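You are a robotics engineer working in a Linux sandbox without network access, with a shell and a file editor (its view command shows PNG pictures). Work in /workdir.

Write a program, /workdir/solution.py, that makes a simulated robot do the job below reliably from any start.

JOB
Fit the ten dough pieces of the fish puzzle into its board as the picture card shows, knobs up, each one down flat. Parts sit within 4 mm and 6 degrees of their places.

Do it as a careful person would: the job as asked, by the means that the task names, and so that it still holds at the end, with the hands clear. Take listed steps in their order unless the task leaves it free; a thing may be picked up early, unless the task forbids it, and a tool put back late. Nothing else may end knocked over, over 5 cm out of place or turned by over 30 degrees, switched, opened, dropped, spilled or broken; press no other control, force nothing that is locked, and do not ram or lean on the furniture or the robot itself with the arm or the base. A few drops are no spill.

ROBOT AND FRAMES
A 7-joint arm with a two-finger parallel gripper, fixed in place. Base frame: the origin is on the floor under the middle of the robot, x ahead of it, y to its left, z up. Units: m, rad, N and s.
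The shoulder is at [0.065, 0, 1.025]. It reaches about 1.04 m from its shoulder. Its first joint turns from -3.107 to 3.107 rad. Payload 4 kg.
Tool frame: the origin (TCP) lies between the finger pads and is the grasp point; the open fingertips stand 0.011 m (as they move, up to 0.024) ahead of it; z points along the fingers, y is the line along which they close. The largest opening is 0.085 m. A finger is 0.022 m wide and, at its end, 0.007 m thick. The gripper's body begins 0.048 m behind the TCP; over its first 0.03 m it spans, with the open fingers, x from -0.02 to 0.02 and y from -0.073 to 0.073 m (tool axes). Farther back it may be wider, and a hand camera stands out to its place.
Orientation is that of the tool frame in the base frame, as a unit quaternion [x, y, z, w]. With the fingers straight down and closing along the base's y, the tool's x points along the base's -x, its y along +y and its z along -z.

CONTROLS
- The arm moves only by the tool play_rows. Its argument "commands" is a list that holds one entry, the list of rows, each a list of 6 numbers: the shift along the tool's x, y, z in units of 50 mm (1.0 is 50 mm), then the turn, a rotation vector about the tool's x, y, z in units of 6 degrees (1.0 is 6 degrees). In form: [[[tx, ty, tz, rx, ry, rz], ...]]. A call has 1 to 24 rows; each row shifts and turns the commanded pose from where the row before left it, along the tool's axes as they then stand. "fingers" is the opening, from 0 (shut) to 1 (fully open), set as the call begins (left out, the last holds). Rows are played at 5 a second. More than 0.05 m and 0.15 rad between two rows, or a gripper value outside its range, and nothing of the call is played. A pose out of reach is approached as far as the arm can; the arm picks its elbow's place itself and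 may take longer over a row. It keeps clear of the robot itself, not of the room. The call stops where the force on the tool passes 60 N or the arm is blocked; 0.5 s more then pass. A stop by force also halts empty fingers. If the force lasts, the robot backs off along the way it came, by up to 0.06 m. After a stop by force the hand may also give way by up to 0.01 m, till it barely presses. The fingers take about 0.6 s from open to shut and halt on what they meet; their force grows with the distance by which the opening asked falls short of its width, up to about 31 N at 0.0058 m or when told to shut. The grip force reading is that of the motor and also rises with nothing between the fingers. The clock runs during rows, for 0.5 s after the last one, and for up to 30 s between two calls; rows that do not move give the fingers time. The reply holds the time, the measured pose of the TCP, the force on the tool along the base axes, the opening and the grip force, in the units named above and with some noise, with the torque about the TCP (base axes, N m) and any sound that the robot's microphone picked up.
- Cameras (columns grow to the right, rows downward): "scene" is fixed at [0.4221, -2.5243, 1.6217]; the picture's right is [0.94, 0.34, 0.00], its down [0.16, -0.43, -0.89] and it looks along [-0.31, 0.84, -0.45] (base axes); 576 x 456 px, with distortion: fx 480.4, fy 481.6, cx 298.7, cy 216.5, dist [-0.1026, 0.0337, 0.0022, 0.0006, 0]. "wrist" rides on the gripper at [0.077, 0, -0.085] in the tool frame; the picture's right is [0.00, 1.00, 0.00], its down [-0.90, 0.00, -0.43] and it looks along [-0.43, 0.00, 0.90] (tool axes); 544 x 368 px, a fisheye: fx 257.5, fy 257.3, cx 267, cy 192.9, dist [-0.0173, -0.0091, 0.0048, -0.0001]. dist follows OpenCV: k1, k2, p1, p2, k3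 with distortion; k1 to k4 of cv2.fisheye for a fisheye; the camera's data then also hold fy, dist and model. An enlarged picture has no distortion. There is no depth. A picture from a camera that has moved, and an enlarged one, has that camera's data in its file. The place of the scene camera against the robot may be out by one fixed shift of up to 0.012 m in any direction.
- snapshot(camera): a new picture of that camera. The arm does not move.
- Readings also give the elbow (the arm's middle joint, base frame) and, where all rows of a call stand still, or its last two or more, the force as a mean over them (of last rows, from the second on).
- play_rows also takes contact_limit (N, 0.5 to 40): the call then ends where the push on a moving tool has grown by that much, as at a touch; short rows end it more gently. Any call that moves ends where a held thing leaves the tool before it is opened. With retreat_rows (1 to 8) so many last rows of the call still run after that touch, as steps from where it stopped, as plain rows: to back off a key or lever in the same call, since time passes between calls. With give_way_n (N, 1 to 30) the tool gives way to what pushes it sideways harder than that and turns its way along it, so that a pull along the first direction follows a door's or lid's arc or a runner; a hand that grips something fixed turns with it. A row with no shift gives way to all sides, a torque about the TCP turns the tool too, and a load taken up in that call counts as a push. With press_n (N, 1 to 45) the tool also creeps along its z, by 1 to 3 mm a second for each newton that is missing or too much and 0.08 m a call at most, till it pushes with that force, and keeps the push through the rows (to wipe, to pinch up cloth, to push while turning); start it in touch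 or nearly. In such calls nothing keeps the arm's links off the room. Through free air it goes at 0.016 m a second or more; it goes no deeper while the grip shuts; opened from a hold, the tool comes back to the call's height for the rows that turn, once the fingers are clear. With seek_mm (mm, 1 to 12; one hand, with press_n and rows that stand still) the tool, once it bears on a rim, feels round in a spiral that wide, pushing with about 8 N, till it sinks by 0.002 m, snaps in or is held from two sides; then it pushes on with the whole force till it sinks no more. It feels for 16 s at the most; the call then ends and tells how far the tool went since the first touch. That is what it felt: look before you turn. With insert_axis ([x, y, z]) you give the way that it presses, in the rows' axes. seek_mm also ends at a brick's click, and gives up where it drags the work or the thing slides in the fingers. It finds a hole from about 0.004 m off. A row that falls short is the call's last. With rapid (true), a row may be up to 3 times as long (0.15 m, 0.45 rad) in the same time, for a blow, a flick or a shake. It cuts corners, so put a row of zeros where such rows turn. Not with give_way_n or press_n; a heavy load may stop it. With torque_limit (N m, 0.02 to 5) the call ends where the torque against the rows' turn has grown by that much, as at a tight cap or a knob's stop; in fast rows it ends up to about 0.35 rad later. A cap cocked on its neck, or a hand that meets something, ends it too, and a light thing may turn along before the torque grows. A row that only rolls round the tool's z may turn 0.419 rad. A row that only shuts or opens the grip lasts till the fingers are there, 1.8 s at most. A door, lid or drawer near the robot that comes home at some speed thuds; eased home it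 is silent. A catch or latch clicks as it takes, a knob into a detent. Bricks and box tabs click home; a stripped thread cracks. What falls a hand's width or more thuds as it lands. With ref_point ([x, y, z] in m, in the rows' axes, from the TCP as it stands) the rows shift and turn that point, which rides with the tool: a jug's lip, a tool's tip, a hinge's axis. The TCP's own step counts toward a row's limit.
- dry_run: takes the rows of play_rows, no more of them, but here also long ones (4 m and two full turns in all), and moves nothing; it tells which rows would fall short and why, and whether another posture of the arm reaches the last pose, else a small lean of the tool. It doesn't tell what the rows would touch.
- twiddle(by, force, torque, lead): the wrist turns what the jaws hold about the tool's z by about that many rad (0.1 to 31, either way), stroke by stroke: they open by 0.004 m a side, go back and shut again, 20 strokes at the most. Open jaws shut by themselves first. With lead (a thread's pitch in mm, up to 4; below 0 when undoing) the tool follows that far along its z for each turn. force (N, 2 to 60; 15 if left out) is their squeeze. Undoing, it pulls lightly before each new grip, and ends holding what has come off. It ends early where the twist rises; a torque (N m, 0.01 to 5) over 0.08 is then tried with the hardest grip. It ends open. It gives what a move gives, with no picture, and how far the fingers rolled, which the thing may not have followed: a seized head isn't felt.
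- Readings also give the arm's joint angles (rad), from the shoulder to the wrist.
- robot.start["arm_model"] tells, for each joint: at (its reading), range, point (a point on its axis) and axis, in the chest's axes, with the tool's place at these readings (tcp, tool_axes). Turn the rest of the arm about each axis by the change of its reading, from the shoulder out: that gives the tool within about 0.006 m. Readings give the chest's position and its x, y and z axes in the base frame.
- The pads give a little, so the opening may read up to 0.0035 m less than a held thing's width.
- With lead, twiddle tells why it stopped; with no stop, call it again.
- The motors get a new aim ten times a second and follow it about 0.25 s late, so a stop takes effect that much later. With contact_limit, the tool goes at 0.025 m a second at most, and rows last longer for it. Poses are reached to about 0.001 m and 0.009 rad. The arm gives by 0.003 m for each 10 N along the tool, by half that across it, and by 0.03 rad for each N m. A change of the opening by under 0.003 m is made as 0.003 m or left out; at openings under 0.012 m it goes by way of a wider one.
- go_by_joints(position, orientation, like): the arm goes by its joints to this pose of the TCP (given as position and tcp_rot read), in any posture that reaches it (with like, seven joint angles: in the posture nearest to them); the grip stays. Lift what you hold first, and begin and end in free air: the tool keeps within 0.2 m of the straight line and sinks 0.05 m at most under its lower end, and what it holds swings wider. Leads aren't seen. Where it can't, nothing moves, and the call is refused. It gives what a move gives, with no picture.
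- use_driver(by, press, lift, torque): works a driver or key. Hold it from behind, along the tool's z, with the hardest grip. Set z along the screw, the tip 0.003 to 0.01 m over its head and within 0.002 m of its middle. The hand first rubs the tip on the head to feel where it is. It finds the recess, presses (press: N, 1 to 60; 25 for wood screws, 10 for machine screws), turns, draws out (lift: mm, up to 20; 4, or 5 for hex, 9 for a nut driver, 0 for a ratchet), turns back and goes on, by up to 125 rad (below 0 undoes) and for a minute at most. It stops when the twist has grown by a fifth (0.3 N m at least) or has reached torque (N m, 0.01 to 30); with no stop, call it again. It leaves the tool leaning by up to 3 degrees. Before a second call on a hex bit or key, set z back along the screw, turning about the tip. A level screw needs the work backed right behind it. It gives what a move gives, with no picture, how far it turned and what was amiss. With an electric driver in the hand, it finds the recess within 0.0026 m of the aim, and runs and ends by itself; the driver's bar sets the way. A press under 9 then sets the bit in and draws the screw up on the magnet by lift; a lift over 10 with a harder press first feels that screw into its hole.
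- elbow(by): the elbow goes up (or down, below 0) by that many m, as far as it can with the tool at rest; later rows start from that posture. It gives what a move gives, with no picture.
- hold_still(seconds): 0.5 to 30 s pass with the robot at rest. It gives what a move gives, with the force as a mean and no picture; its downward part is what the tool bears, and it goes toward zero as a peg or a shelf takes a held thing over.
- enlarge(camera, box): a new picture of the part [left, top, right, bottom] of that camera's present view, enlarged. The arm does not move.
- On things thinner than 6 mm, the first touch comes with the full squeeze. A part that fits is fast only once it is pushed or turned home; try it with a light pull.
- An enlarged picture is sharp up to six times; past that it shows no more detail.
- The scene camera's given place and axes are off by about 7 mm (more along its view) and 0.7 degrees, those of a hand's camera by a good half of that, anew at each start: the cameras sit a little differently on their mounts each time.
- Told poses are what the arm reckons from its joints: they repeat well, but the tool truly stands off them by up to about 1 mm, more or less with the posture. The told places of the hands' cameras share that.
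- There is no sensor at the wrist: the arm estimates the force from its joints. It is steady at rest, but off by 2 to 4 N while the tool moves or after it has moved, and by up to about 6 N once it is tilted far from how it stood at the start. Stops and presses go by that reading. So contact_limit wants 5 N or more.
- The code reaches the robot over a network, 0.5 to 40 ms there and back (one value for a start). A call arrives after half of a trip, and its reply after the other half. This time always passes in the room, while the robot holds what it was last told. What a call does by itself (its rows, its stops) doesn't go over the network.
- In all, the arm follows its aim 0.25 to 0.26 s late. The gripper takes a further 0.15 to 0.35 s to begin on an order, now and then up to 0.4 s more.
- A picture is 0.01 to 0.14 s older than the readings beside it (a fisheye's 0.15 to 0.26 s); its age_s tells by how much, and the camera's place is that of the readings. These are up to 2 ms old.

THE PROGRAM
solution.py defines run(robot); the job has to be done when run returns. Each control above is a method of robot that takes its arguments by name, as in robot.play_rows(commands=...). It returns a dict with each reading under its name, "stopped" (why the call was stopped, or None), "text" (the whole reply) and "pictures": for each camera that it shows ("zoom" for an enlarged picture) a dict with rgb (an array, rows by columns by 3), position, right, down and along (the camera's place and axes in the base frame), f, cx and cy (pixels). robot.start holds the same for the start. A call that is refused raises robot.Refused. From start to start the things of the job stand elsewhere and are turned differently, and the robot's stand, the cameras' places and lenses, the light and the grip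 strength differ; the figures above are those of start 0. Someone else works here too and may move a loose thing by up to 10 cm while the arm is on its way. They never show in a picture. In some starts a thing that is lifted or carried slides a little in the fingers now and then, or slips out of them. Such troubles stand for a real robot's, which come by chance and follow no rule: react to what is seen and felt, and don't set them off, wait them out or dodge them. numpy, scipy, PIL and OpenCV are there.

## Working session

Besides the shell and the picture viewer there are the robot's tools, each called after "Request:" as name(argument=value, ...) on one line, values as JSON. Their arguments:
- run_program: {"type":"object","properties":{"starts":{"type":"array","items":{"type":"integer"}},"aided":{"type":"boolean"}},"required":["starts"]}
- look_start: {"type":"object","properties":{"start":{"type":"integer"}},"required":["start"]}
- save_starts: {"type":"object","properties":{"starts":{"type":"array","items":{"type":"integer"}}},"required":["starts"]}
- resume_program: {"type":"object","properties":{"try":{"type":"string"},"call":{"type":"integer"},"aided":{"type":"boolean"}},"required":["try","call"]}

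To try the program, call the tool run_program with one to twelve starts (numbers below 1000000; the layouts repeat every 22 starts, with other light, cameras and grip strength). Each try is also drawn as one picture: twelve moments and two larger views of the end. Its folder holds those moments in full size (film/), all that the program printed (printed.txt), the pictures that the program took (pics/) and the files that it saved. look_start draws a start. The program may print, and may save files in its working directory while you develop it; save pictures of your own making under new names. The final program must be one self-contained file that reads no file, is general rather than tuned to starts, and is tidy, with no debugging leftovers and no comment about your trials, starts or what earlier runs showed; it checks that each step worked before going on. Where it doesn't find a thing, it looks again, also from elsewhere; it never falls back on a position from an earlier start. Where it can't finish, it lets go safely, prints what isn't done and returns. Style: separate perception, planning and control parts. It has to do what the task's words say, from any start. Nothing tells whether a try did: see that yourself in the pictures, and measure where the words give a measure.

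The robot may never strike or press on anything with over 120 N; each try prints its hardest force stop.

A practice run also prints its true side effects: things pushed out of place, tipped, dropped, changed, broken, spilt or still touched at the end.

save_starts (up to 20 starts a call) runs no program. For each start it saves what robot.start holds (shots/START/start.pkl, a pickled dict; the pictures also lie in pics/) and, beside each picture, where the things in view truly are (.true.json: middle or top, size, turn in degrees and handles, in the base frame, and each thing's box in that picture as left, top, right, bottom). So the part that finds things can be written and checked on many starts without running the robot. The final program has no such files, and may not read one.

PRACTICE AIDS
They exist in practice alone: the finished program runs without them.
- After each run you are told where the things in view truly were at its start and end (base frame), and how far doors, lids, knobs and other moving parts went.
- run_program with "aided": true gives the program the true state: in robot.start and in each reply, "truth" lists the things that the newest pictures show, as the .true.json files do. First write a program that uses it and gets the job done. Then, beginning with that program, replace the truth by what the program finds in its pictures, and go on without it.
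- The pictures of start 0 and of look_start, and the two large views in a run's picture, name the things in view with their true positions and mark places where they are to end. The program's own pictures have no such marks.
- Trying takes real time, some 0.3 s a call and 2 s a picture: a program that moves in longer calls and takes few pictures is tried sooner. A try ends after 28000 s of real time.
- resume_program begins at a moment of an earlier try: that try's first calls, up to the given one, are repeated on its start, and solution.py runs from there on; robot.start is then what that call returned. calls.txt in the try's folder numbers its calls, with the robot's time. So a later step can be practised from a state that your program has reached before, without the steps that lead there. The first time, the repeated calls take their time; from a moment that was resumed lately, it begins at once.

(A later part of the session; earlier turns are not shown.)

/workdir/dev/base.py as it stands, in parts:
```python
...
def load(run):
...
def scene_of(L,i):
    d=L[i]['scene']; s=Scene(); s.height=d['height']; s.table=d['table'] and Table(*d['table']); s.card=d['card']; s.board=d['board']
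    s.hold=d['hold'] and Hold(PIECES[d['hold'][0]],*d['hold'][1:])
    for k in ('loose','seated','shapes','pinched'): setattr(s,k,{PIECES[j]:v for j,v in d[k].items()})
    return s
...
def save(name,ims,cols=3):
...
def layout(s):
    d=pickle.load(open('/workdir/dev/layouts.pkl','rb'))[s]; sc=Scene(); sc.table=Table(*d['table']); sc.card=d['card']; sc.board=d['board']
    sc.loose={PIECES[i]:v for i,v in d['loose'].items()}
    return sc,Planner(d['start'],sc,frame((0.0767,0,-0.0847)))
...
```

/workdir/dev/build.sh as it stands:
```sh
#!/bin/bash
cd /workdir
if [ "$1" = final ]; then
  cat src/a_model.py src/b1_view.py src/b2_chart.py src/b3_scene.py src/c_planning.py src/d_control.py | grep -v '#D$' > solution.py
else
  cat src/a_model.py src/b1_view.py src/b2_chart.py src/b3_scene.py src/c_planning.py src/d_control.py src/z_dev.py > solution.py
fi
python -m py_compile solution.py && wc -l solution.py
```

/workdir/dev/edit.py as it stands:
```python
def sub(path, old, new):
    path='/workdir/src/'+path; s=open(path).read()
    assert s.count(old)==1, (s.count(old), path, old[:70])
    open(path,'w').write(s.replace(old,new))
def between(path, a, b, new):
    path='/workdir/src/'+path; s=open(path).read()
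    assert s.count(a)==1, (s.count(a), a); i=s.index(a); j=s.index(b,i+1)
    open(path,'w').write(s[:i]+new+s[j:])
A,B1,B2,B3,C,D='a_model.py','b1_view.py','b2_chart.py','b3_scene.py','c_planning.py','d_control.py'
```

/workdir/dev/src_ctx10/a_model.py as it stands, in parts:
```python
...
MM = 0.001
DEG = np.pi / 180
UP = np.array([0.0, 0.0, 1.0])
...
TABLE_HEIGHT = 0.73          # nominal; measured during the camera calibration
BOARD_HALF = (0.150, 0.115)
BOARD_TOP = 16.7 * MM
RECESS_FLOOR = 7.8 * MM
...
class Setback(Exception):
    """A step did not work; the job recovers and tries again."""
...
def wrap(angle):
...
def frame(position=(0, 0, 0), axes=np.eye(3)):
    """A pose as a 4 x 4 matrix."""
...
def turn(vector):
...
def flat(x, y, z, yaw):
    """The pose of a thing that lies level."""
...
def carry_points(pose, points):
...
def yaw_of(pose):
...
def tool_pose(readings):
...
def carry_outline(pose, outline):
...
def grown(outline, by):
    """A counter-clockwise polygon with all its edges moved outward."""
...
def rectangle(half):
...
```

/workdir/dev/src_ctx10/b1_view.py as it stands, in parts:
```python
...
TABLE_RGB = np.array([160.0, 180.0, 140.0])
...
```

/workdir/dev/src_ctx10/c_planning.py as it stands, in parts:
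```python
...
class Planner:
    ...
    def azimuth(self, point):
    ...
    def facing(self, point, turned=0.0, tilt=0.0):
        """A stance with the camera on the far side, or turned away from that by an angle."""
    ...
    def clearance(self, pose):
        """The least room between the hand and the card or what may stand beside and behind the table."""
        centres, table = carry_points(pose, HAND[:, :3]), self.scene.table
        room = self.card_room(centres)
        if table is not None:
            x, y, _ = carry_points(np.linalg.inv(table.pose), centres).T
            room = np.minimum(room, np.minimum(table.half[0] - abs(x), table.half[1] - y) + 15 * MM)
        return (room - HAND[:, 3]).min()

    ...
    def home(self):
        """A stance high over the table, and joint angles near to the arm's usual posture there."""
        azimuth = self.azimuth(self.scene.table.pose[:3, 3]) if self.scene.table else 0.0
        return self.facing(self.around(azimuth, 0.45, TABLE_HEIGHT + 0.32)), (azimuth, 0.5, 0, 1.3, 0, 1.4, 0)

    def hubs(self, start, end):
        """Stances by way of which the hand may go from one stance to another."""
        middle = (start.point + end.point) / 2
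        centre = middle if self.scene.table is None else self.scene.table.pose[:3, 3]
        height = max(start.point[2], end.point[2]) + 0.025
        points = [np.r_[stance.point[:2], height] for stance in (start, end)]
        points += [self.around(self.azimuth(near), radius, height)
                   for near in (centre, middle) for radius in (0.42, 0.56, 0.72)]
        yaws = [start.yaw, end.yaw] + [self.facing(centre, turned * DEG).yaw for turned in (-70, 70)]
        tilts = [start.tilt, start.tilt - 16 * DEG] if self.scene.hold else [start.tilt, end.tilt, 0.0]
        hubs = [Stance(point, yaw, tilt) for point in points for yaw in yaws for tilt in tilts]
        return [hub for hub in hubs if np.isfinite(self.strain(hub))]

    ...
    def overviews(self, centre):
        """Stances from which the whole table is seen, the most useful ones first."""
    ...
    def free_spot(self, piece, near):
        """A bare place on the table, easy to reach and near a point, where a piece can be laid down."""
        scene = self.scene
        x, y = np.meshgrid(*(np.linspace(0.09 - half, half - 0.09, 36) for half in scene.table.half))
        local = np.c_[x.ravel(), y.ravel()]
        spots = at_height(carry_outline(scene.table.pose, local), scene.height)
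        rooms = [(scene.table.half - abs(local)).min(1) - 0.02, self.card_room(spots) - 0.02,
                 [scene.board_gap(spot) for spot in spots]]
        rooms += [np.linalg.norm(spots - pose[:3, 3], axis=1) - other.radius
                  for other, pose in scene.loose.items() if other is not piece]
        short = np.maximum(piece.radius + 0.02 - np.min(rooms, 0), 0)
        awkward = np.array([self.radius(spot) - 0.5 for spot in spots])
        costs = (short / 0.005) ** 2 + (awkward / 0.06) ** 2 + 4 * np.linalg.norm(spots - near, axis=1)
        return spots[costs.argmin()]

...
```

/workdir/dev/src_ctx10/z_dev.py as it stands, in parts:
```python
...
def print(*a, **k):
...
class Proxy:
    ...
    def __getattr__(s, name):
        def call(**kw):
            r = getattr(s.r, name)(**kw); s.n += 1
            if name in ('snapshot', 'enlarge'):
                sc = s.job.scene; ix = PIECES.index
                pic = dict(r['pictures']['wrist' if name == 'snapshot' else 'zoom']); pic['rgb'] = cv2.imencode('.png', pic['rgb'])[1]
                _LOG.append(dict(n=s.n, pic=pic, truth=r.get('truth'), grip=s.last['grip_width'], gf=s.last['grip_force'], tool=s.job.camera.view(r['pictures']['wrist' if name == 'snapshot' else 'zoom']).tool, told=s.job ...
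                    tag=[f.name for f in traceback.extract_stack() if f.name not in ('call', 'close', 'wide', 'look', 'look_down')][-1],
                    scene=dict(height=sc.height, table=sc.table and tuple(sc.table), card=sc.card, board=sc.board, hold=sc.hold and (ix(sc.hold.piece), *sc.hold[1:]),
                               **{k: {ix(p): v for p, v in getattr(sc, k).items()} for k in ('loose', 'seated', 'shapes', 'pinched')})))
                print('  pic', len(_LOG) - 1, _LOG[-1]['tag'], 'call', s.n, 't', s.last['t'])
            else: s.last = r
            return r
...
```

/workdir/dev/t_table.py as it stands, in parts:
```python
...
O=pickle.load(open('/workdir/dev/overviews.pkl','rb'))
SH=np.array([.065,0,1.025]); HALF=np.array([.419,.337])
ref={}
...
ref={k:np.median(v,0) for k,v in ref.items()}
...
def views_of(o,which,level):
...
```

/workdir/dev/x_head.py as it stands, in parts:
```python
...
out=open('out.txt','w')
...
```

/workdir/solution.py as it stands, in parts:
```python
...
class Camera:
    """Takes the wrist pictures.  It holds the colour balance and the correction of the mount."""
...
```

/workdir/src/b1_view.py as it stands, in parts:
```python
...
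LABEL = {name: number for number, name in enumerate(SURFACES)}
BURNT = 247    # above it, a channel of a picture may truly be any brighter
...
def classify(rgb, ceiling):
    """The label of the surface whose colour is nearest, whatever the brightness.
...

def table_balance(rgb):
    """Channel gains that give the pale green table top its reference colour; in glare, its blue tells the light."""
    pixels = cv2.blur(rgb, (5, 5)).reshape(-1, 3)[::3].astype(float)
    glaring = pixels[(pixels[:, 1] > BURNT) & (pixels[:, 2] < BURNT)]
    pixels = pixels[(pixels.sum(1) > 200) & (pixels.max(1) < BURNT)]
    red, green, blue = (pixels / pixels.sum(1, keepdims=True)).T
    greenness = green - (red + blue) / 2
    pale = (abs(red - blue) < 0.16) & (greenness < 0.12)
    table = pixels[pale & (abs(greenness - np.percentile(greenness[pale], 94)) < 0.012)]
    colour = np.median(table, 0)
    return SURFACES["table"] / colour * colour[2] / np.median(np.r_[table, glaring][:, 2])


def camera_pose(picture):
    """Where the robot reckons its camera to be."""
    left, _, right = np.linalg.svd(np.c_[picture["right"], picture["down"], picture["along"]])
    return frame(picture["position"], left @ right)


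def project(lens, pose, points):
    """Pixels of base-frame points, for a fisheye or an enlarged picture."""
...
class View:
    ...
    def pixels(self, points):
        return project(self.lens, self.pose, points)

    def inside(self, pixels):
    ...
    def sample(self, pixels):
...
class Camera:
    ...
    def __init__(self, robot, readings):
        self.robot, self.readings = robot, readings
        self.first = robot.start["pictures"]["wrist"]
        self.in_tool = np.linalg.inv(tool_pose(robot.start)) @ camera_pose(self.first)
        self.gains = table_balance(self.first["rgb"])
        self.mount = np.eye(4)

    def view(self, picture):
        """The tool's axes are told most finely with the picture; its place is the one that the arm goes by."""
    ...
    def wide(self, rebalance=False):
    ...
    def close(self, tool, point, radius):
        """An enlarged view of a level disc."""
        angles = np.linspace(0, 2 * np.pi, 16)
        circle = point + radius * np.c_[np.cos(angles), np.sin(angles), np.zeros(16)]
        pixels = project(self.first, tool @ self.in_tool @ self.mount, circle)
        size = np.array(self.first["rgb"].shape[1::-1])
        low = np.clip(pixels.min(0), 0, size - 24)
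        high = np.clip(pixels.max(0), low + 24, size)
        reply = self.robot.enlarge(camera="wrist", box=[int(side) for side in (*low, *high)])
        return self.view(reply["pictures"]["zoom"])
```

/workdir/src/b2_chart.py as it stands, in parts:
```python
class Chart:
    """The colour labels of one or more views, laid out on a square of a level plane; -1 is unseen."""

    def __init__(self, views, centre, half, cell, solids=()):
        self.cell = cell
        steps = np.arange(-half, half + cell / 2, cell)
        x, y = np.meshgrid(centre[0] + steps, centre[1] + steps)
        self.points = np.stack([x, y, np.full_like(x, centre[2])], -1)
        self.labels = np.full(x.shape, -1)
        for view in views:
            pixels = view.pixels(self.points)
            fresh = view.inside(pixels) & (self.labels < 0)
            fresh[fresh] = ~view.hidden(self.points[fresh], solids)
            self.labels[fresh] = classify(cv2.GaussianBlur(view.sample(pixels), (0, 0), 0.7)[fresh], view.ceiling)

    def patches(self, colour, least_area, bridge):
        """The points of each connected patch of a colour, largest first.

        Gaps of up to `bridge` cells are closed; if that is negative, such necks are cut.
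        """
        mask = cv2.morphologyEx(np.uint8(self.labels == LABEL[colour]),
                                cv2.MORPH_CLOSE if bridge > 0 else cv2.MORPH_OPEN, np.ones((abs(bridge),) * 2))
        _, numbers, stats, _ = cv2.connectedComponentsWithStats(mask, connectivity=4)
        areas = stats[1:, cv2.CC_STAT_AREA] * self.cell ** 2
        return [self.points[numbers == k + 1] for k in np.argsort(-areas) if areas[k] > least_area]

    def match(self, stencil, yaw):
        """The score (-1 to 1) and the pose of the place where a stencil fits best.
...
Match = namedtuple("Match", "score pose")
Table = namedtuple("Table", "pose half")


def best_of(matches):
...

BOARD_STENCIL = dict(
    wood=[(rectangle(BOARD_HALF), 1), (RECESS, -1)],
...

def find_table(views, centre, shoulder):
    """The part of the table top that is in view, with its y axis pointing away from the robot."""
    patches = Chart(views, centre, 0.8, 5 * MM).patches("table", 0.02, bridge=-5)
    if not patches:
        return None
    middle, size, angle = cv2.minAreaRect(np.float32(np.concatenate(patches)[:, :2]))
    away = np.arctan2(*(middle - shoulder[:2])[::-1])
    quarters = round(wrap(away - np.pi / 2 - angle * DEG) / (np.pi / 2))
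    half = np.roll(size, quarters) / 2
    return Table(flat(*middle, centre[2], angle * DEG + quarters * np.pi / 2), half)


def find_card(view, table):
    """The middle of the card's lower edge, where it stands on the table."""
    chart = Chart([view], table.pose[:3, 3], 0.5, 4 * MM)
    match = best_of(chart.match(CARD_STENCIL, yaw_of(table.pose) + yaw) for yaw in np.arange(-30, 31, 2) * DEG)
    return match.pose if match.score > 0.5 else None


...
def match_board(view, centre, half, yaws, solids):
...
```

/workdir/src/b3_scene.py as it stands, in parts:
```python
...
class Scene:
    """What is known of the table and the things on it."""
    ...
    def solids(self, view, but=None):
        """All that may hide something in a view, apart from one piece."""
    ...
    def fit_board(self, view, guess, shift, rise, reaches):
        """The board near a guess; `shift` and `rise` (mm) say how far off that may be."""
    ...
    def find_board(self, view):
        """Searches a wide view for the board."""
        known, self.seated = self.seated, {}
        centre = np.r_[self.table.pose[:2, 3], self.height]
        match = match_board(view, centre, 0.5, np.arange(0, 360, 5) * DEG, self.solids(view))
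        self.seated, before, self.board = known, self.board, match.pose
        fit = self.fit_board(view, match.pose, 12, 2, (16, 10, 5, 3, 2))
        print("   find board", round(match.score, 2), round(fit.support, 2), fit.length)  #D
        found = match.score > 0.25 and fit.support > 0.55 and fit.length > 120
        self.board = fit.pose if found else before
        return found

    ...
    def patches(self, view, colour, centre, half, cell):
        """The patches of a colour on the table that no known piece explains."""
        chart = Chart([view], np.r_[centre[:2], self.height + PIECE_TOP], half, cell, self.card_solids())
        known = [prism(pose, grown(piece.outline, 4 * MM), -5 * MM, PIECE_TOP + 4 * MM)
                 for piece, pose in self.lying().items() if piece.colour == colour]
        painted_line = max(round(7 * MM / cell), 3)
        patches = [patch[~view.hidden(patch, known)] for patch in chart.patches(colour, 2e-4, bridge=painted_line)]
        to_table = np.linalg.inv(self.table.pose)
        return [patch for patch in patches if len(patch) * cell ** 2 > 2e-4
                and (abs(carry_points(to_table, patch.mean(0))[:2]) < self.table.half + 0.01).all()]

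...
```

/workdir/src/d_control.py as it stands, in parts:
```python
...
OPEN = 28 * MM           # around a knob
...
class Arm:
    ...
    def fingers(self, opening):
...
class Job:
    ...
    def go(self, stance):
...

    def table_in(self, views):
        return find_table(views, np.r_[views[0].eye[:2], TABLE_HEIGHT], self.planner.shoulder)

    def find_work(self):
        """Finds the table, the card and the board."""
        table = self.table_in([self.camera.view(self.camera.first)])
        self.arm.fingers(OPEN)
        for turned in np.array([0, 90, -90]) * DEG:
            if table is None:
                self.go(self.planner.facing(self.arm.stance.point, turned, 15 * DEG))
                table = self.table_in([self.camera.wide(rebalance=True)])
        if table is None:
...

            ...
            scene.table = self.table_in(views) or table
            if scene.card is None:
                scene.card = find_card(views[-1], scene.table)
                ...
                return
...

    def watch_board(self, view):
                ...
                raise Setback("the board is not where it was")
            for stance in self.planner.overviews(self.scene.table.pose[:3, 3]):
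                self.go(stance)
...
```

```bash
cd /workdir; cat > /tmp/e.py <<'E'
exec(open('/workdir/dev/edit.py').read())
sub(A,'''BOARD_HALF = (0.150, 0.115)
''','''TABLE_HALF = (0.420, 0.338)
BOARD_HALF = (0.150, 0.115)
''')
sub(B2,'''Table = namedtuple("Table", "pose half")
''','')
sub(B2,'''laid out on a square of a level plane; -1 is unseen."""''','''laid out on a square of a level plane; -1 is unseen or all glare."""''')
sub(B2,'''            fresh = view.inside(pixels) & (self.labels < 0)
''','''            rgb = cv2.GaussianBlur(view.sample(pixels), (0, 0), 0.7)
            fresh = view.inside(pixels) & (self.labels < 0) & (rgb < view.ceiling).any(-1)
''')
sub(B2,'classify(cv2.GaussianBlur(view.sample(pixels), (0, 0), 0.7)[fresh], view.ceiling)','classify(rgb[fresh], view.ceiling)')
sub(B2,'''        """The points of each connected patch of a colour, largest first.

        Gaps of up to `bridge` cells are closed; if that is negative, such necks are cut.
        """
        mask = cv2.morphologyEx(np.uint8(self.labels == LABEL[colour]),
                                cv2.MORPH_CLOSE if bridge > 0 else cv2.MORPH_OPEN, np.ones((abs(bridge),) * 2))
''','''        """The points of each connected patch of a colour, largest first; gaps of up to `bridge` cells are closed."""
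        mask = cv2.morphologyEx(np.uint8(self.labels == LABEL[colour]), cv2.MORPH_CLOSE, np.ones((bridge, bridge)))
''')
sub(B2,'''BOARD_STENCIL = dict(''','''TABLE_STENCIL = dict(
    table=[(grown(rectangle(TABLE_HALF), margin), sign) for margin, sign in ((0.02, -1), (0, 1), (-0.02, 0))])
BOARD_STENCIL = dict(''')
s=open('/workdir/src/'+B2).read()
a=s.index("def find_table"); b=s.index("def find_card")
s=s[:a]+'''def find_table(views, shoulder):
    """The pose of the table top, with its y axis pointing away from the robot."""
    chart = Chart(views, np.r_[views[0].eye[:2], TABLE_HEIGHT], 0.8, 8 * MM)
    score, pose = best_of(chart.match(TABLE_STENCIL, yaw) for yaw in np.arange(0, 180, 1.5) * DEG)
    if score < 0.1:
        return None
    return pose if pose[:2, 1] @ (pose[:3, 3] - shoulder)[:2] > 0 else pose @ frame(axes=turn(np.pi * UP))


'''+s[b:]
open('/workdir/src/'+B2,'w').write(s)
sub(B2,'table.pose[:3, 3], 0.5','table[:3, 3], 0.5')
sub(B2,'yaw_of(table.pose)','yaw_of(table)')
sub(B3,'self.table.pose[:2, 3]','self.table[:2, 3]')
sub(B3,'''        to_table = np.linalg.inv(self.table.pose)
''','''        to_table = np.linalg.inv(self.table)
''')
sub(B3,'''(abs(carry_points(to_table, patch.mean(0))[:2]) < self.table.half + 0.01).all()''','''(abs(carry_points(to_table, patch.mean(0))[:2]) - TABLE_HALF < 0.01).all()''')
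sub(C,'np.linalg.inv(table.pose)','np.linalg.inv(table)')
sub(C,'table.half[0] - abs(x), table.half[1] - y','TABLE_HALF[0] - abs(x), TABLE_HALF[1] - y')
sub(C,'self.azimuth(self.scene.table.pose[:3, 3]) if self.scene.table else 0.0','0.0 if self.scene.table is None else self.azimuth(self.scene.table[:3, 3])')
sub(C,'else self.scene.table.pose[:3, 3]','else self.scene.table[:3, 3]')
sub(C,'for half in scene.table.half','for half in TABLE_HALF')
sub(C,'carry_outline(scene.table.pose, local)','carry_outline(scene.table, local)')
sub(C,'(scene.table.half - abs(local))','(TABLE_HALF - abs(local))')
s=open('/workdir/src/'+D).read()
a=s.index("    def table_in"); b=s.index("            if scene.card is None:")
s=s[:a]+'''    def first_sight(self):
        """Roughly where the table is; if it isn't in the first picture, looks round for it."""
        table = find_table([self.camera.view(self.camera.first)], self.planner.shoulder)
        for turned in np.array([0, 90, -90]) * DEG:
            if table is None:
                self.go(self.planner.facing(self.arm.stance.point, turned, 15 * DEG))
                table = find_table([self.camera.wide(rebalance=True)], self.planner.shoulder)
        if table is None:
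            raise Setback("the table was not found")
        return table

    def find_work(self):
        """Finds the table, the card and the board."""
        scene, views = self.scene, []
        table = self.first_sight() if scene.table is None else scene.table
        self.arm.fingers(OPEN)
        for stance in self.planner.overviews(table[:3, 3]):
            self.go(stance)
            views.append(self.camera.wide(rebalance=not views))
            seen = find_table(views, self.planner.shoulder)
            scene.table = table if seen is None else seen
'''+s[b:]
s=s.replace("scene.table.pose[:3, 3]","scene.table[:3, 3]")
open('/workdir/src/'+D,'w').write(s)
E
python /tmp/e.py; sed -i 's/table=sc.table and tuple(sc.table)/table=sc.table/' src/z_dev.py
sed -i "s/s.table=d\['table'\] and Table(\*d\['table'\])/s.table=d['table'][0] if isinstance(d['table'],tuple) else d['table']/; s/sc.table=Table(\*d\['table'\])/sc.table=d['table'][0]/" dev/base.py
grep -n "\.table" src/[bcd]*.py | grep -c "pose\|half"
cat > /tmp/a.py <<'E'
exec(open('/workdir/dev/t_table.py').read())
import builtins
pr=print; print=lambda *a,**k:None
def one(a):
    s,level=a; o=O[s]; vs=views_of(o,'over',level); S=Scene(); out=[]
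    t=find_table(views_of(o,'first',level),SH); out.append(9 if t is None else np.linalg.norm(t[:2,3]-ref[s%22]))
    for n in (1,2):
        t=find_table(vs[:n],SH)
        if t is None: return [9]*5
        S.table=t; out.append(np.linalg.norm(t[:2,3]-ref[s%22])+.4*abs(wrap(yaw_of(t)+45*DEG)))
        if S.card is None: S.card=find_card(vs[n-1],t)
        if S.board is None: S.find_board(vs[n-1])
    out.append(9 if S.card is None else 0 if o['card'] is None else np.linalg.norm((S.card-o['card'])[:2,3]))
    out.append(9 if S.board is None else np.linalg.norm((S.board-o['board'])[:2,3]))
    return out
with Pool(2) as P:
    for level in (None,1.45,1.6,1.75):
        keys=list(O) if level is None else list(O)[::2]
        r=np.array(P.map(one,[(s,level) for s in keys]))
        pr(level,len(r),'bad first/t1/t2/card/board',(r>(.2,.04,.04,.03,.02)).sum(0),'none',(r==9).sum(0),'median',np.median(r,0).round(3)*1e3,'max',r.max(0).round(3)*1e3,flush=True)
E
time python /tmp/a.py
```

```text
1multiprocessing.pool.RemoteTraceback: 
"""
Traceback (most recent call last):
  File "/tmp/a.py", line 14, in one
    out.append(9 if S.board is None else np.linalg.norm((S.board-o['board'])[:2,3]))
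                                                         ~~~~~~~^~~~~~~~~~~
TypeError: unsupported operand type(s) for -: 'float' and 'NoneType'
"""

The above exception was the direct cause of the following exception:

Traceback (most recent call last):
  File "/tmp/a.py", line 19, in <module>
    r=np.array(P.map(one,[(s,level) for s in keys]))
               ~~~~~^^^^^^^^^^^^^^^^^^^^^^^^^^^^^^^
TypeError: unsupported operand type(s) for -: 'float' and 'NoneType'

real	1m5.809s
user	2m7.222s
sys	0m1.057s
```

```bash
cd /workdir; grep -n "\.table" src/[bcd]*.py | grep "pose\|half" | cut -c1-150; sed -i "s/^pr=print/O.pop(73); pr=print/" /tmp/a.py; time python /tmp/a.py
```

```text
src/c_planning.py:159:        centres, table = carry_points(pose, HAND[:, :3]), self.scene.table
None 60 bad first/t1/t2/card/board [0 1 0 0 0] none [0 0 0 0 0] median [12.  7.  8.  3.  4.] max [121.  77.  23.   6.   9.]
1.45 30 bad first/t1/t2/card/board [3 2 1 2 6] none [0 0 0 0 6] median [13. 10. 10.  5.  5.] max [ 498.   48.  754.  328. 9000.]
1.6 30 bad first/t1/t2/card/board [ 5  3  4  5 14] none [ 0  0  0  4 14] median [18. 12. 11.  5.  8.] max [ 495. 1461. 1461. 9000. 9000.]
1.75 30 bad first/t1/t2/card/board [10  9  7  9 25] none [ 0  0  0  9 25] median [  99.   11.   11.    7. 9000.] max [ 944. 1466. 1456. 9000. 9000.]
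real	2m54.896s
user	5m29.731s
sys	0m3.152s
```

```bash
cd /workdir; cat > /tmp/a.py <<'E'
exec(open('/workdir/dev/t_table.py').read())
O73=O.pop(73); pr=print; print=lambda *a,**k:None
tb=table_balance
def one(a):
    global table_balance
    s,level,f=a; o=O[s] if s!=73 else O73
    table_balance=lambda rgb: tb(rgb)/f
    vs=views_of(o,'over',level); S=Scene(); S.table=flat(*ref[s%22],.73,-45*DEG); S.card=o['card']
    v=vs[0]; centre=np.r_[S.table[:2,3],.73]
    match = match_board(v, centre, 0.4, np.arange(-60, -30, 5) * DEG, S.solids(v)); S.board=match.pose
    fit = S.fit_board(v, match.pose, 12, 2, (16, 10, 5, 3, 2))
    return match.score,fit.support,0 if s==73 else np.linalg.norm((fit.pose-o['board'])[:2,3])
with Pool(2) as P:
    for level in (1.45,1.6,1.75):
      for f in (1,1.08,1.16,1.25):
        r=np.array(P.map(one,[(s,level,f) for s in list(O)[::2]]))
        pr(level,f,'found',((r[:,0]>.25)&(r[:,1]>.55)).sum(),'near',(r[:,2]<.015).sum(),np.median(r,0),flush=True)
    pr(np.array(P.map(one,[(73,None,f) for f in (1,1.08,1.16,1.25)])))
E
time python /tmp/a.py
```

```text
1.45 1 found 22 near 30 [0.64 0.64 0.  ]
1.45 1.08 found 25 near 30 [0.66 0.65 0.  ]
1.45 1.16 found 28 near 30 [0.64 0.65 0.  ]
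1.45 1.25 found 24 near 30 [0.57 0.62 0.  ]
1.6 1 found 12 near 25 [0.53 0.5  0.01]
1.6 1.08 found 13 near 29 [0.6  0.54 0.01]
1.6 1.16 found 15 near 30 [0.57 0.56 0.  ]
1.6 1.25 found 15 near 30 [0.45 0.55 0.  ]
1.75 1 found 0 near 21 [0.24 0.35 0.01]
1.75 1.08 found 4 near 24 [0.39 0.44 0.01]
1.75 1.16 found 9 near 26 [0.44 0.48 0.01]
1.75 1.25 found 5 near 30 [0.4  0.51 0.  ]
[[0.57 0.7  0.  ]
 [0.61 0.77 0.  ]
 [0.66 0.83 0.  ]
 [0.51 0.76 0.  ]]
real	0m33.260s
user	1m0.323s
sys	0m2.969s
```

```bash
cd /workdir; cat > /tmp/e.py <<'E'
exec(open('/workdir/dev/edit.py').read())
sub(B1,'colour[2] / np.median(np.r_[table, glaring][:, 2])','colour[2] / np.percentile(np.r_[table, glaring][:, 2], 85)')
E
python /tmp/e.py; cat > /tmp/a.py <<'E'
exec(open('/workdir/dev/t_table.py').read())
r=np.array([o['gains']/table_balance(o['pics'][0][0]['rgb']) for o in O.values()])
print(np.sort(r[:,1]))
E
python /tmp/a.py; dev/build.sh
```

```text
[0.92 0.92 0.93 0.93 0.94 0.96 0.98 0.98 0.99 0.99 0.99 0.99 0.99 1.01 1.01 1.02 1.03 1.03 1.03 1.03 1.04 1.04 1.04 1.04 1.04 1.04 1.05 1.05 1.05 1.05 1.06 1.07 1.07 1.07 1.07 1.08 1.08
 1.08 1.09 1.09 1.09 1.09 1.09 1.1  1.12 1.12 1.14 1.14 1.15 1.16 1.16 1.16 1.19 1.22 1.23 1.25 1.25 1.26 1.27 1.29 1.35]
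2040 solution.py
```

Request:
run_program(starts=[73])

```text
start 73: the program ran to its end; ended at 553 s after 529 calls; force stops 0; side effects: none; picture: runs/081_start73/film.png
truly, at the start (base frame, m): puzzle board middle [0.517, 0.386, 0.738], turned -45.0 degrees; puzzle piece middle [0.773, 0.268, 0.747], turned 106.0 degrees; puzzle piece middle [0.407, 0.206, 0.747], turned -114.0 degrees; puzzle piece middle [0.558, 0.067, 0.747], turned 64.0 degrees; puzzle piece middle [0.467, 0.628, 0.747], turned 42.0 degrees; puzzle piece middle [0.663, 0.133, 0.747], turned 6.0 degrees; puzzle piece middle [0.288, 0.542, 0.747], turned -48.0 degrees; puzzle piece middle [0.779, 0.127, 0.747], turned 138.0 degrees; puzzle piece middle [0.237, 0.459, 0.747], turned 35.0 degrees; puzzle piece middle [0.477, 0.102, 0.747], turned 34.0 degrees; puzzle piece middle [0.347, 0.646, 0.747], turned -86.0 degrees
truly, at the end (base frame, m): puzzle board middle [0.517, 0.386, 0.738], turned -45.0 degrees; puzzle piece middle [0.451, 0.453, 0.755], turned -44.0 degrees; puzzle piece middle [0.507, 0.437, 0.755], turned -45.0 degrees; puzzle piece middle [0.469, 0.398, 0.755], turned -45.0 degrees; puzzle piece middle [0.541, 0.401, 0.755], turned -44.0 degrees; puzzle piece middle [0.504, 0.363, 0.755], turned -45.0 degrees; puzzle piece middle [0.553, 0.352, 0.755], turned -45.0 degrees; puzzle piece middle [0.606, 0.334, 0.755], turned -44.0 degrees; puzzle piece middle [0.565, 0.297, 0.755], turned -45.0 degrees; puzzle piece middle [0.577, 0.427, 0.755], turned -44.0 degrees; puzzle piece middle [0.475, 0.332, 0.755], turned -45.0 degrees; picture card middle [0.744, 0.537, 0.858], turned -45.0 degrees
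truly, parts that move: mini oven door turns from 0 (shut) to 88 (open) degrees: -0 at the start, -0 to -0 on the way, -0 at the end; top drawer slides from 0 (shut) to 475 (open) mm: 0 at the start, 0 to 0 on the way, 0 at the end; second drawer slides from 0 (shut) to 475 (open) mm: 0 at the start, 0 to 0 on the way, 0 at the end
The blue lower front: it has slid in the fingers.
All ten pieces are down flat in their places.
calls 529 pics 105 real 253 attempts [1, 1, 2, 1, 1, 1, 1, 1, 1, 1]
worst offset [0.87 0.85]
```

```bash
cd /workdir; f=runs/081_start73/out.txt; grep "find board\|  cal \|mount" $f | cut -c1-120; for w in board loose pinched held; do echo -n "$w: "; grep "^   $w " $f | sed 's/.*\] \([01]\.[0-9]*\) .*/\1/' | sort -n | head -8 | tr '\n' ' '; echo; done; grep "^   confirm" $f | sed 's/.*\] \([01]\.[0-9]* [0-9+]*\)$/\1/' | sort -n | head -6 | tr '\n' ';'; echo; grep -c examine $f; grep accept $f | cut -c1-110 | head -16
```

```text
   find board 0.68 0.87 505
   cal [ 1.3 -3.3 -0.2  0.7  0.6  0.1] 0.98 377
   cal [ 1.1 -3.6 -0.2  0.4 -0.6 -0.3] 0.98 440
   cal [ 1.7 -3.2  0.1  0.5 -0.4  0.1] 0.99 388
   cal [ 1.6 -3.8 -0.4  0.6  0.6 -0.3] 0.94 436
   cal [ 0.4 -4.2 -0.1 -0.6  0.7 -0.3] 1.0 420
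   cal [ 1.1 -3.1 -0.  -0.6  0.7  0.1] 0.95 325
   mount [-3.88  0.23 -0.33 -0.01  0.81  0.27] [0.517 0.386 0.73 ] 0.56
board: 0.86 0.9 0.92 0.92 0.93 0.93 0.94 0.95 
loose: 0.82 0.87 0.89 0.94 0.94 0.95 0.95 0.98 
pinched: 0.85 0.87 0.88 0.89 0.91 0.93 0.95 0.95 
held: 0.60 0.67 0.82 0.83 0.84 0.86 0.87 0.87 
0.81 91+40;0.82 117+34;0.82 141+33;0.85 124+37;0.87 103+25;0.90 139+24;
0
   accept [('yellow head', 106, 0.63, 0.63)]
   accept [('blue lower front', 64, 0.95, 0.95), ('blue lower front', 64, 0.95, 0.95), ('blue top fin', -15, 0
   accept [('blue top fin', 34, 0.5, 1.0), ('blue lower front', 114, 0.36, 0.73), ('blue lower front', -153, 0
   accept [('orange upper middle', 42, 0.84, 0.84), ('orange upper middle', 42, 0.84, 0.84), ('orange upper mi
   accept [('orange lower tail', 35, 0.98, 0.98), ('orange lower tail', 35, 0.98, 0.98), ('orange upper middle
   accept [('pink lower middle', 6, 0.89, 0.89), ('pink lower middle', 6, 0.89, 0.89), ('pink lower middle', 1
   accept [('green rear', -48, 1.0, 1.0)]
   accept [('purple upper tail', 137, 0.88, 0.97)]
   accept [('yellow head', 106, 0.71, 0.71), ('yellow head', 106, 0.71, 0.71), ('yellow head', -42, 0.12, 0.12
   accept [('red belly fin', -86, 0.47, 0.54), ('red belly fin', -86, 0.46, 0.54), ('red belly fin', -86, 0.46
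   accept [('yellow head', 106, 0.58, 0.88), ('yellow head', -121, 0.25, 0.33), ('yellow head', -112, 0.2, 0.3
   accept [('yellow head', 106, 0.74, 0.94), ('yellow head', -113, 0.24, 0.28)]
   accept [('red upper front', -114, 0.91, 0.91), ('red upper front', 68, 0.66, 0.66), ('red upper front', -22
   accept [('blue top fin', 34, 0.9, 1.0), ('blue top fin', 34, 0.9, 1.0), ('blue lower front', 9, 0.41, 0.41)
   accept [('red belly fin', -86, 0.94, 0.95), ('red belly fin', -86, 0.94, 0.94), ('red belly fin', 29, 0.51,
```

View /workdir/runs/081_start73/film.png

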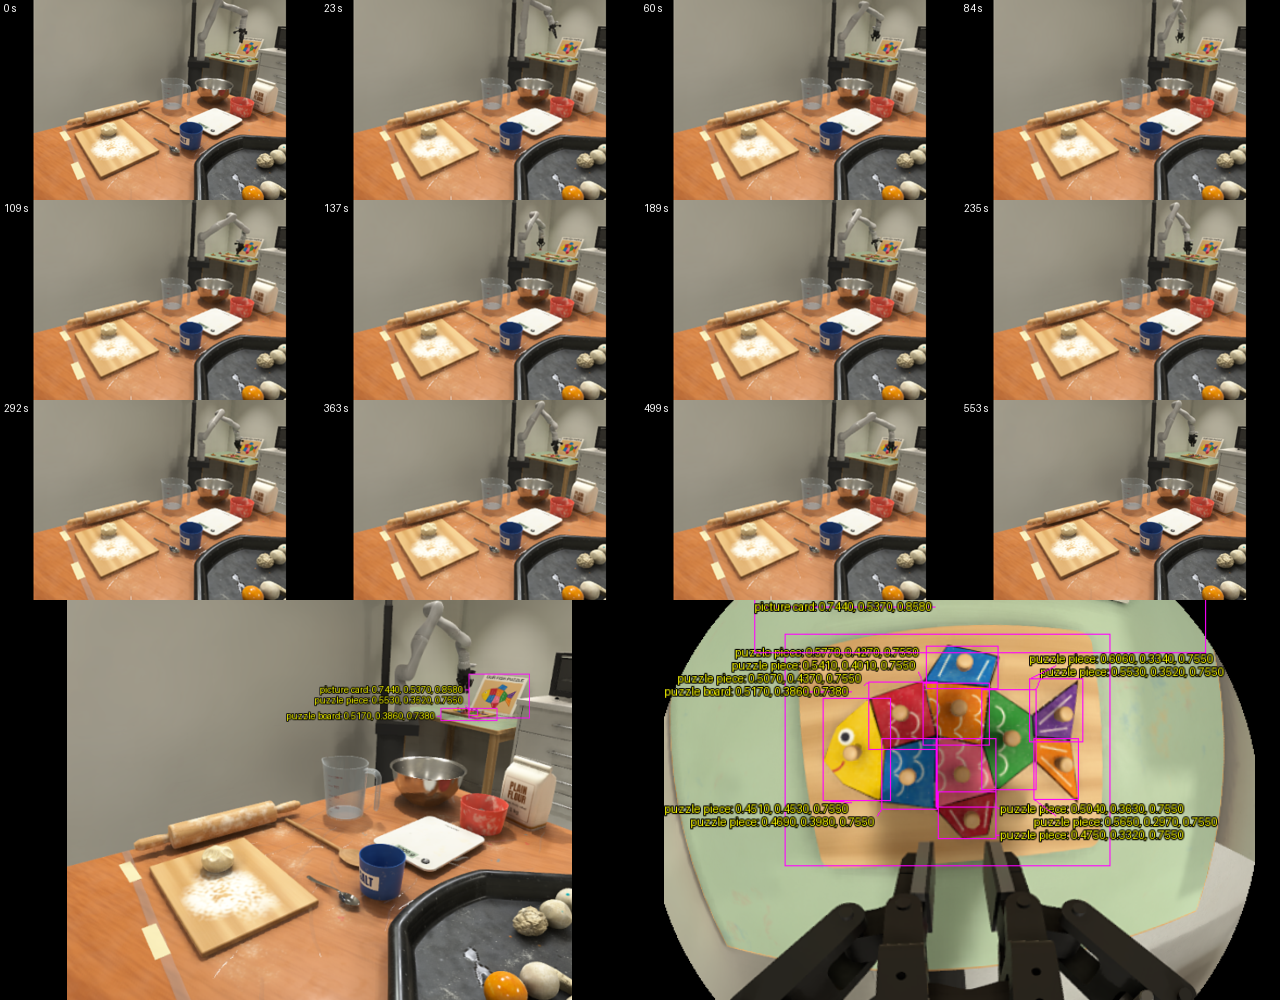

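```bash
cd /workdir; cat > /tmp/a.py <<'E'
exec(open('/workdir/dev/base.py').read())
ims=[]
for run in ('081_start73','080_start1112'):
    L=load(run)
    print(run,[ (i,L[i]['tag'][:5],int(np.percentile(cv2.imdecode(L[i]['pic']['rgb'],1)[...,1],80))) for i in list(range(0,12))+list(range(12,len(L),9))])
    for i in (0,3,30,len(L)-11): ims.append(cv2.resize(cv2.imdecode(L[i]['pic']['rgb'],1),(272,230),interpolation=cv2.INTER_AREA))
save('/tmp/v.png',ims,4)
E
python /tmp/a.py
```

```text
081_start73 [(0, 'find_', 255), (1, 'find_', 255), (2, 'calib', 234), (3, 'calib', 255), (4, 'calib', 240), (5, 'calib', 253), (6, 'calib', 254), (7, 'calib', 247), (8, 'spot', 255), (9, 'spot', 229), (10, 'spot', 255), (11, 'spot', 245), (12, 'spot', 233), (21, 'spot', 255), (30, 'align', 252), (39, 'pick', 213), (48, 'align', 254), (57, 'pick', 255), (66, 'align', 210), (75, 'inspe', 226), (84, 'align', 233), (93, 'inspe', 232), (102, 'check', 247)]
080_start1112 [(0, 'find_', 86), (1, 'find_', 78), (2, 'calib', 68), (3, 'calib', 69), (4, 'calib', 63), (5, 'calib', 58), (6, 'calib', 64), (7, 'calib', 64), (8, 'spot', 78), (9, 'spot', 67), (10, 'spot', 56), (11, 'spot', 67), (12, 'spot', 68), (21, 'align', 60), (30, 'inspe', 66), (39, 'align', 63), (48, 'pick', 64), (57, 'align', 58), (66, 'pick', 46), (75, 'align', 62), (84, 'pick', 57), (93, 'check', 72)]
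```

View /tmp/v.png

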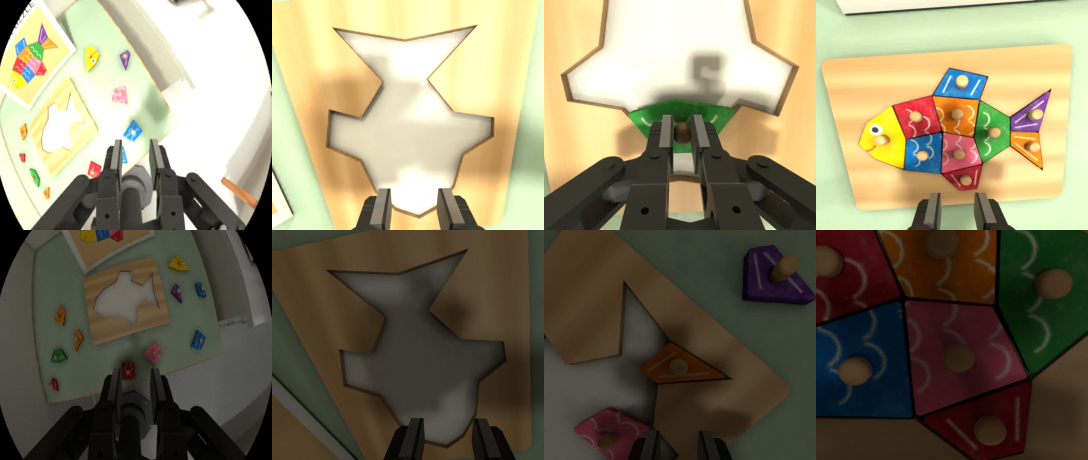

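```bash
cd /workdir; cat > /tmp/a.py <<'E'
exec(open('/workdir/dev/t_table.py').read())
def one(s):
    st=pickle.load(open(f'/workdir/shots/{s}/start.pkl','rb'))
    class R: start=st
    cam=Camera(R,lambda:st); t0=time.time(); t=find_table([cam.view(cam.first)],SH)
    return (s,9,0,0) if t is None else (s,np.linalg.norm(t[:2,3]-ref[s%22]),wrap(yaw_of(t)+45*DEG)/DEG,time.time()-t0)
with Pool(2) as P: r=np.array(P.map(one,list(range(22))+list(range(1000,1120))))
print(np.median(r,0)); print(r[np.argsort(-r[:,1])[:8]])
E
python /tmp/a.py; dev/build.sh final; grep -c '#D' solution.py; awk 'length>120' solution.py | wc -l; python dev/unused.py; grep -n "open(\|pickle\|truth\|import" solution.py; sed -n '/^class Chart/,/^def card_solid/p' solution.py | head -90
```

```text
[1048.5     0.01   -0.      0.33]
[[1076.      0.13  -88.5     0.34]
 [1067.      0.12  -90.      0.34]
 [   8.      0.12   90.      0.34]
 [1087.      0.12   90.      0.33]
 [1000.      0.12  -90.      0.34]
 [1068.      0.12  -90.      0.33]
 [1112.      0.11  -90.      0.32]
 [1104.      0.11  -90.      0.32]]
1981 solution.py
0
0
6:from collections import namedtuple
7:from contextlib import suppress
8:from heapq import heappop, heappush
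9:from itertools import product
11:import cv2
12:import numpy as np
13:from scipy.ndimage import gaussian_filter1d
14:from scipy.optimize import least_squares
15:from scipy.spatial.transform import Rotation
class Chart:
    """The colour labels of one or more views, laid out on a square of a level plane; -1 is unseen or all glare."""

    def __init__(self, views, centre, half, cell, solids=()):
        self.cell = cell
        steps = np.arange(-half, half + cell / 2, cell)
        x, y = np.meshgrid(centre[0] + steps, centre[1] + steps)
        self.points = np.stack([x, y, np.full_like(x, centre[2])], -1)
        self.labels = np.full(x.shape, -1)
        for view in views:
            pixels = view.pixels(self.points)
            rgb = cv2.GaussianBlur(view.sample(pixels), (0, 0), 0.7)
            fresh = view.inside(pixels) & (self.labels < 0) & (rgb < view.ceiling).any(-1)
            fresh[fresh] = ~view.hidden(self.points[fresh], solids)
            self.labels[fresh] = classify(rgb[fresh], view.ceiling)

    def patches(self, colour, least_area, bridge):
        """The points of each connected patch of a colour, largest first; gaps of up to `bridge` cells are closed."""
        mask = cv2.morphologyEx(np.uint8(self.labels == LABEL[colour]), cv2.MORPH_CLOSE, np.ones((bridge, bridge)))
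        _, numbers, stats, _ = cv2.connectedComponentsWithStats(mask, connectivity=4)
        areas = stats[1:, cv2.CC_STAT_AREA] * self.cell ** 2
        return [self.points[numbers == k + 1] for k in np.argsort(-areas) if areas[k] > least_area]

    def match(self, stencil, yaw):
        """The score (-1 to 1) and the pose of the place where a stencil fits best.

        The stencil lists, for each colour, polygons painted one over the other with
        1 (is that colour), -1 (is not) or 0 (may be either).
        """
        rotation = turn(yaw * UP)[:2, :2]
        total, weight = 0, 0
        for colour, polygons in stencil.items():
            polygons = [(outline @ rotation.T / self.cell, sign) for outline, sign in polygons]
            half = int(max(abs(outline).max() for outline, _ in polygons)) + 1
            kernel = np.zeros((2 * half + 1,) * 2, np.float32)
            for outline, sign in polygons:
                cv2.fillPoly(kernel, [np.int32(np.round((outline + half) * 16))], sign, shift=4)
            evidence = np.float32(2 * (self.labels == LABEL[colour]) - 1 + (self.labels < 0))
            total = total + cv2.filter2D(evidence, -1, kernel, borderType=cv2.BORDER_CONSTANT)
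            weight += abs(kernel).sum()
        best = np.unravel_index(total.argmax(), total.shape)
        return Match(total[best] / weight, flat(*self.points[best], yaw))


Match = namedtuple("Match", "score pose")


def best_of(matches):
    return max(matches, key=lambda match: match.score, default=Match(-1.0, None))


def strip(left, right, near, far):
    return np.array([(left, near), (right, near), (right, far), (left, far)])


TABLE_STENCIL = dict(
    table=[(grown(rectangle(TABLE_HALF), margin), sign) for margin, sign in ((0.02, -1), (0, 1), (-0.02, 0))])
BOARD_STENCIL = dict(
    wood=[(rectangle(BOARD_HALF), 1), (RECESS, -1)],
    table=[(grown(rectangle(BOARD_HALF), 0.02), 1), (grown(rectangle(BOARD_HALF), 0.004), 0)])
CARD_STENCIL = dict(
    white=[(strip(-0.168, 0.168, 0.001, 0.010), 1)],
    wood=[(strip(-0.145, 0.145, 0.022, 0.032), 1)],
    table=[(strip(-0.19, 0.19, -0.012, 0.012), 1), (strip(-0.174, 0.174, -0.003, 0.02), 0)])


def find_table(views, shoulder):
    """The pose of the table top, with its y axis pointing away from the robot."""
    chart = Chart(views, np.r_[views[0].eye[:2], TABLE_HEIGHT], 0.8, 8 * MM)
    score, pose = best_of(chart.match(TABLE_STENCIL, yaw) for yaw in np.arange(0, 180, 1.5) * DEG)
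    if score < 0.1:
        return None
    return pose if pose[:2, 1] @ (pose[:3, 3] - shoulder)[:2] > 0 else pose @ frame(axes=turn(np.pi * UP))


def find_card(view, table):
    """The middle of the card's lower edge, where it stands on the table."""
    chart = Chart([view], table[:3, 3], 0.5, 4 * MM)
    match = best_of(chart.match(CARD_STENCIL, yaw_of(table) + yaw) for yaw in np.arange(-30, 31, 2) * DEG)
    return match.pose if match.score > 0.5 else None


def card_solid(card):
```

```bash
cd /workdir; cat > /tmp/e.py <<'E'
exec(open('/workdir/dev/edit.py').read())
sub(B1,'''    pixels = pixels[(pixels.sum(1) > 200) & (pixels.max(1) < BURNT)]
''','''    lit = pixels.sum(1) > 0.4 * np.percentile(pixels.sum(1), 90)
    pixels = pixels[lit & (pixels.max(1) < BURNT)]
''')
sub(B1,'''        self.first = robot.start["pictures"]["wrist"]
        self.in_tool = np.linalg.inv(tool_pose(robot.start)) @ camera_pose(self.first)
        self.gains = table_balance(self.first["rgb"])
''','''        self.lens = robot.start["pictures"]["wrist"]
        self.in_tool = np.linalg.inv(tool_pose(robot.start)) @ camera_pose(self.lens)
        self.gains = np.ones(3)
''')
sub(B1,'project(self.first, ','project(self.lens, ')
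sub(B1,'self.first["rgb"].shape','self.lens["rgb"].shape')
s=open('/workdir/src/'+D).read()
a=s.index("    def first_sight"); b=s.index("    def find_work")
s=s[:a]+'''    def first_sight(self):
        """Roughly where the table is; if it isn't in view, looks round for it."""
        turns = [0, 90 * DEG, -90 * DEG]
        while (table := find_table([self.camera.wide(rebalance=True)], self.planner.shoulder)) is None:
            if not turns:
                raise Setback("the table was not found")
            self.go(self.planner.facing(self.arm.stance.point, turns.pop(0), 15 * DEG))
        return table

'''+s[b:]
open('/workdir/src/'+D,'w').write(s)
E
cp src/b1_view.py /tmp/b1_old.py; python /tmp/e.py; grep -n "\.first\b" src/*.py; cat > /tmp/a.py <<'E'
exec(open('/workdir/dev/t_table.py').read())
new=table_balance
t=open('/tmp/b1_old.py').read(); exec(t[t.index('def table_balance'):t.index('def camera_pose')]); old=table_balance; table_balance=new
def hue(g):
    c=TABLE_RGB/g; r,gg,b=c/c.sum(); return np.array([(r-(gg+b)/2)*.8165,(gg-b)*.7071])
for name,f in (('old',old),('new',new)):
  for which in ('first','over'):
    line=[]
    for level in (.3,.4,None,1.45,1.6):
        e=[]
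        for s,o in O.items():
            if s==73: continue
            rgb=o['first']['rgb'] if which=='first' else o['pics'][0][0]['rgb']
            k=1 if level is None else level*o['gains'][1]
            try: e.append(np.linalg.norm(hue(f(np.uint8(np.clip(np.round(rgb*float(k)),0,255))))-hue(o['gains'])))
            except Exception: e.append(.999)
        e=np.array(e); line.append(f"{np.median(e)*1e3:4.1f} {e.max()*1e3:3.0f} >12:{(e>.012).sum():2d}")
    print(f"{name:4}{which:6}",' | '.join(line))
print(hue(old(O73:=O[73]['pics'][0][0]['rgb']))*1e3,hue(new(O73))*1e3,hue(old(O73:=O[73]['first']['rgb']))*1e3,hue(new(O73))*1e3)
def one(s):
    st=pickle.load(open(f'/workdir/shots/{s}/start.pkl','rb'))
    class R: start=st
    cam=Camera(R,lambda:st); cam.gains=table_balance(cam.lens['rgb']); t=find_table([cam.view(cam.lens)],SH)
    return (s,9) if t is None else (s,np.linalg.norm(t[:2,3]-ref[s%22]))
with Pool(2) as P: r=np.array(P.map(one,list(range(22))+list(range(1000,1120))))
print(np.median(r,0), r[np.argsort(-r[:,1])[:4]].tolist())
E
python /tmp/a.py 2>&1 | grep -v Warn
```

```text
old first  40.3 999 >12:60 |  3.5  26 >12: 1 |  0.0   1 >12: 0 |  7.3  36 >12:10 | 10.4  76 >12:24
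old over   40.4 999 >12:59 |  3.9  38 >12:12 |  1.6   4 >12: 0 |  4.7  15 >12: 4 |  8.7  15 >12: 6
new first   2.2   7 >12: 0 |  1.6   4 >12: 0 |  0.0   3 >12: 0 |  6.8  51 >12: 8 | 10.0  82 >12:24
new over    3.3   7 >12: 0 |  2.5   6 >12: 0 |  1.6   4 >12: 0 |  5.0  15 >12: 4 |  8.6  15 >12: 8
[ 6.12 55.39] [ 6.12 55.39] [35.44 56.66] [34.6  50.79]
[1048.5     0.01] [[1076.0, 0.13017680446567978], [1067.0, 0.1202802047175122], [8.0, 0.11848078620950799], [1087.0, 0.11811222251767106]]
```

```bash
cd /workdir; dev/build.sh final; grep -c '#D' solution.py; awk 'length>120' solution.py | wc -l; python dev/unused.py; md5sum solution.py
```

```text
1980 solution.py
0
0
0058272e7e9aea31e248c1fba1e6d210  solution.py
```

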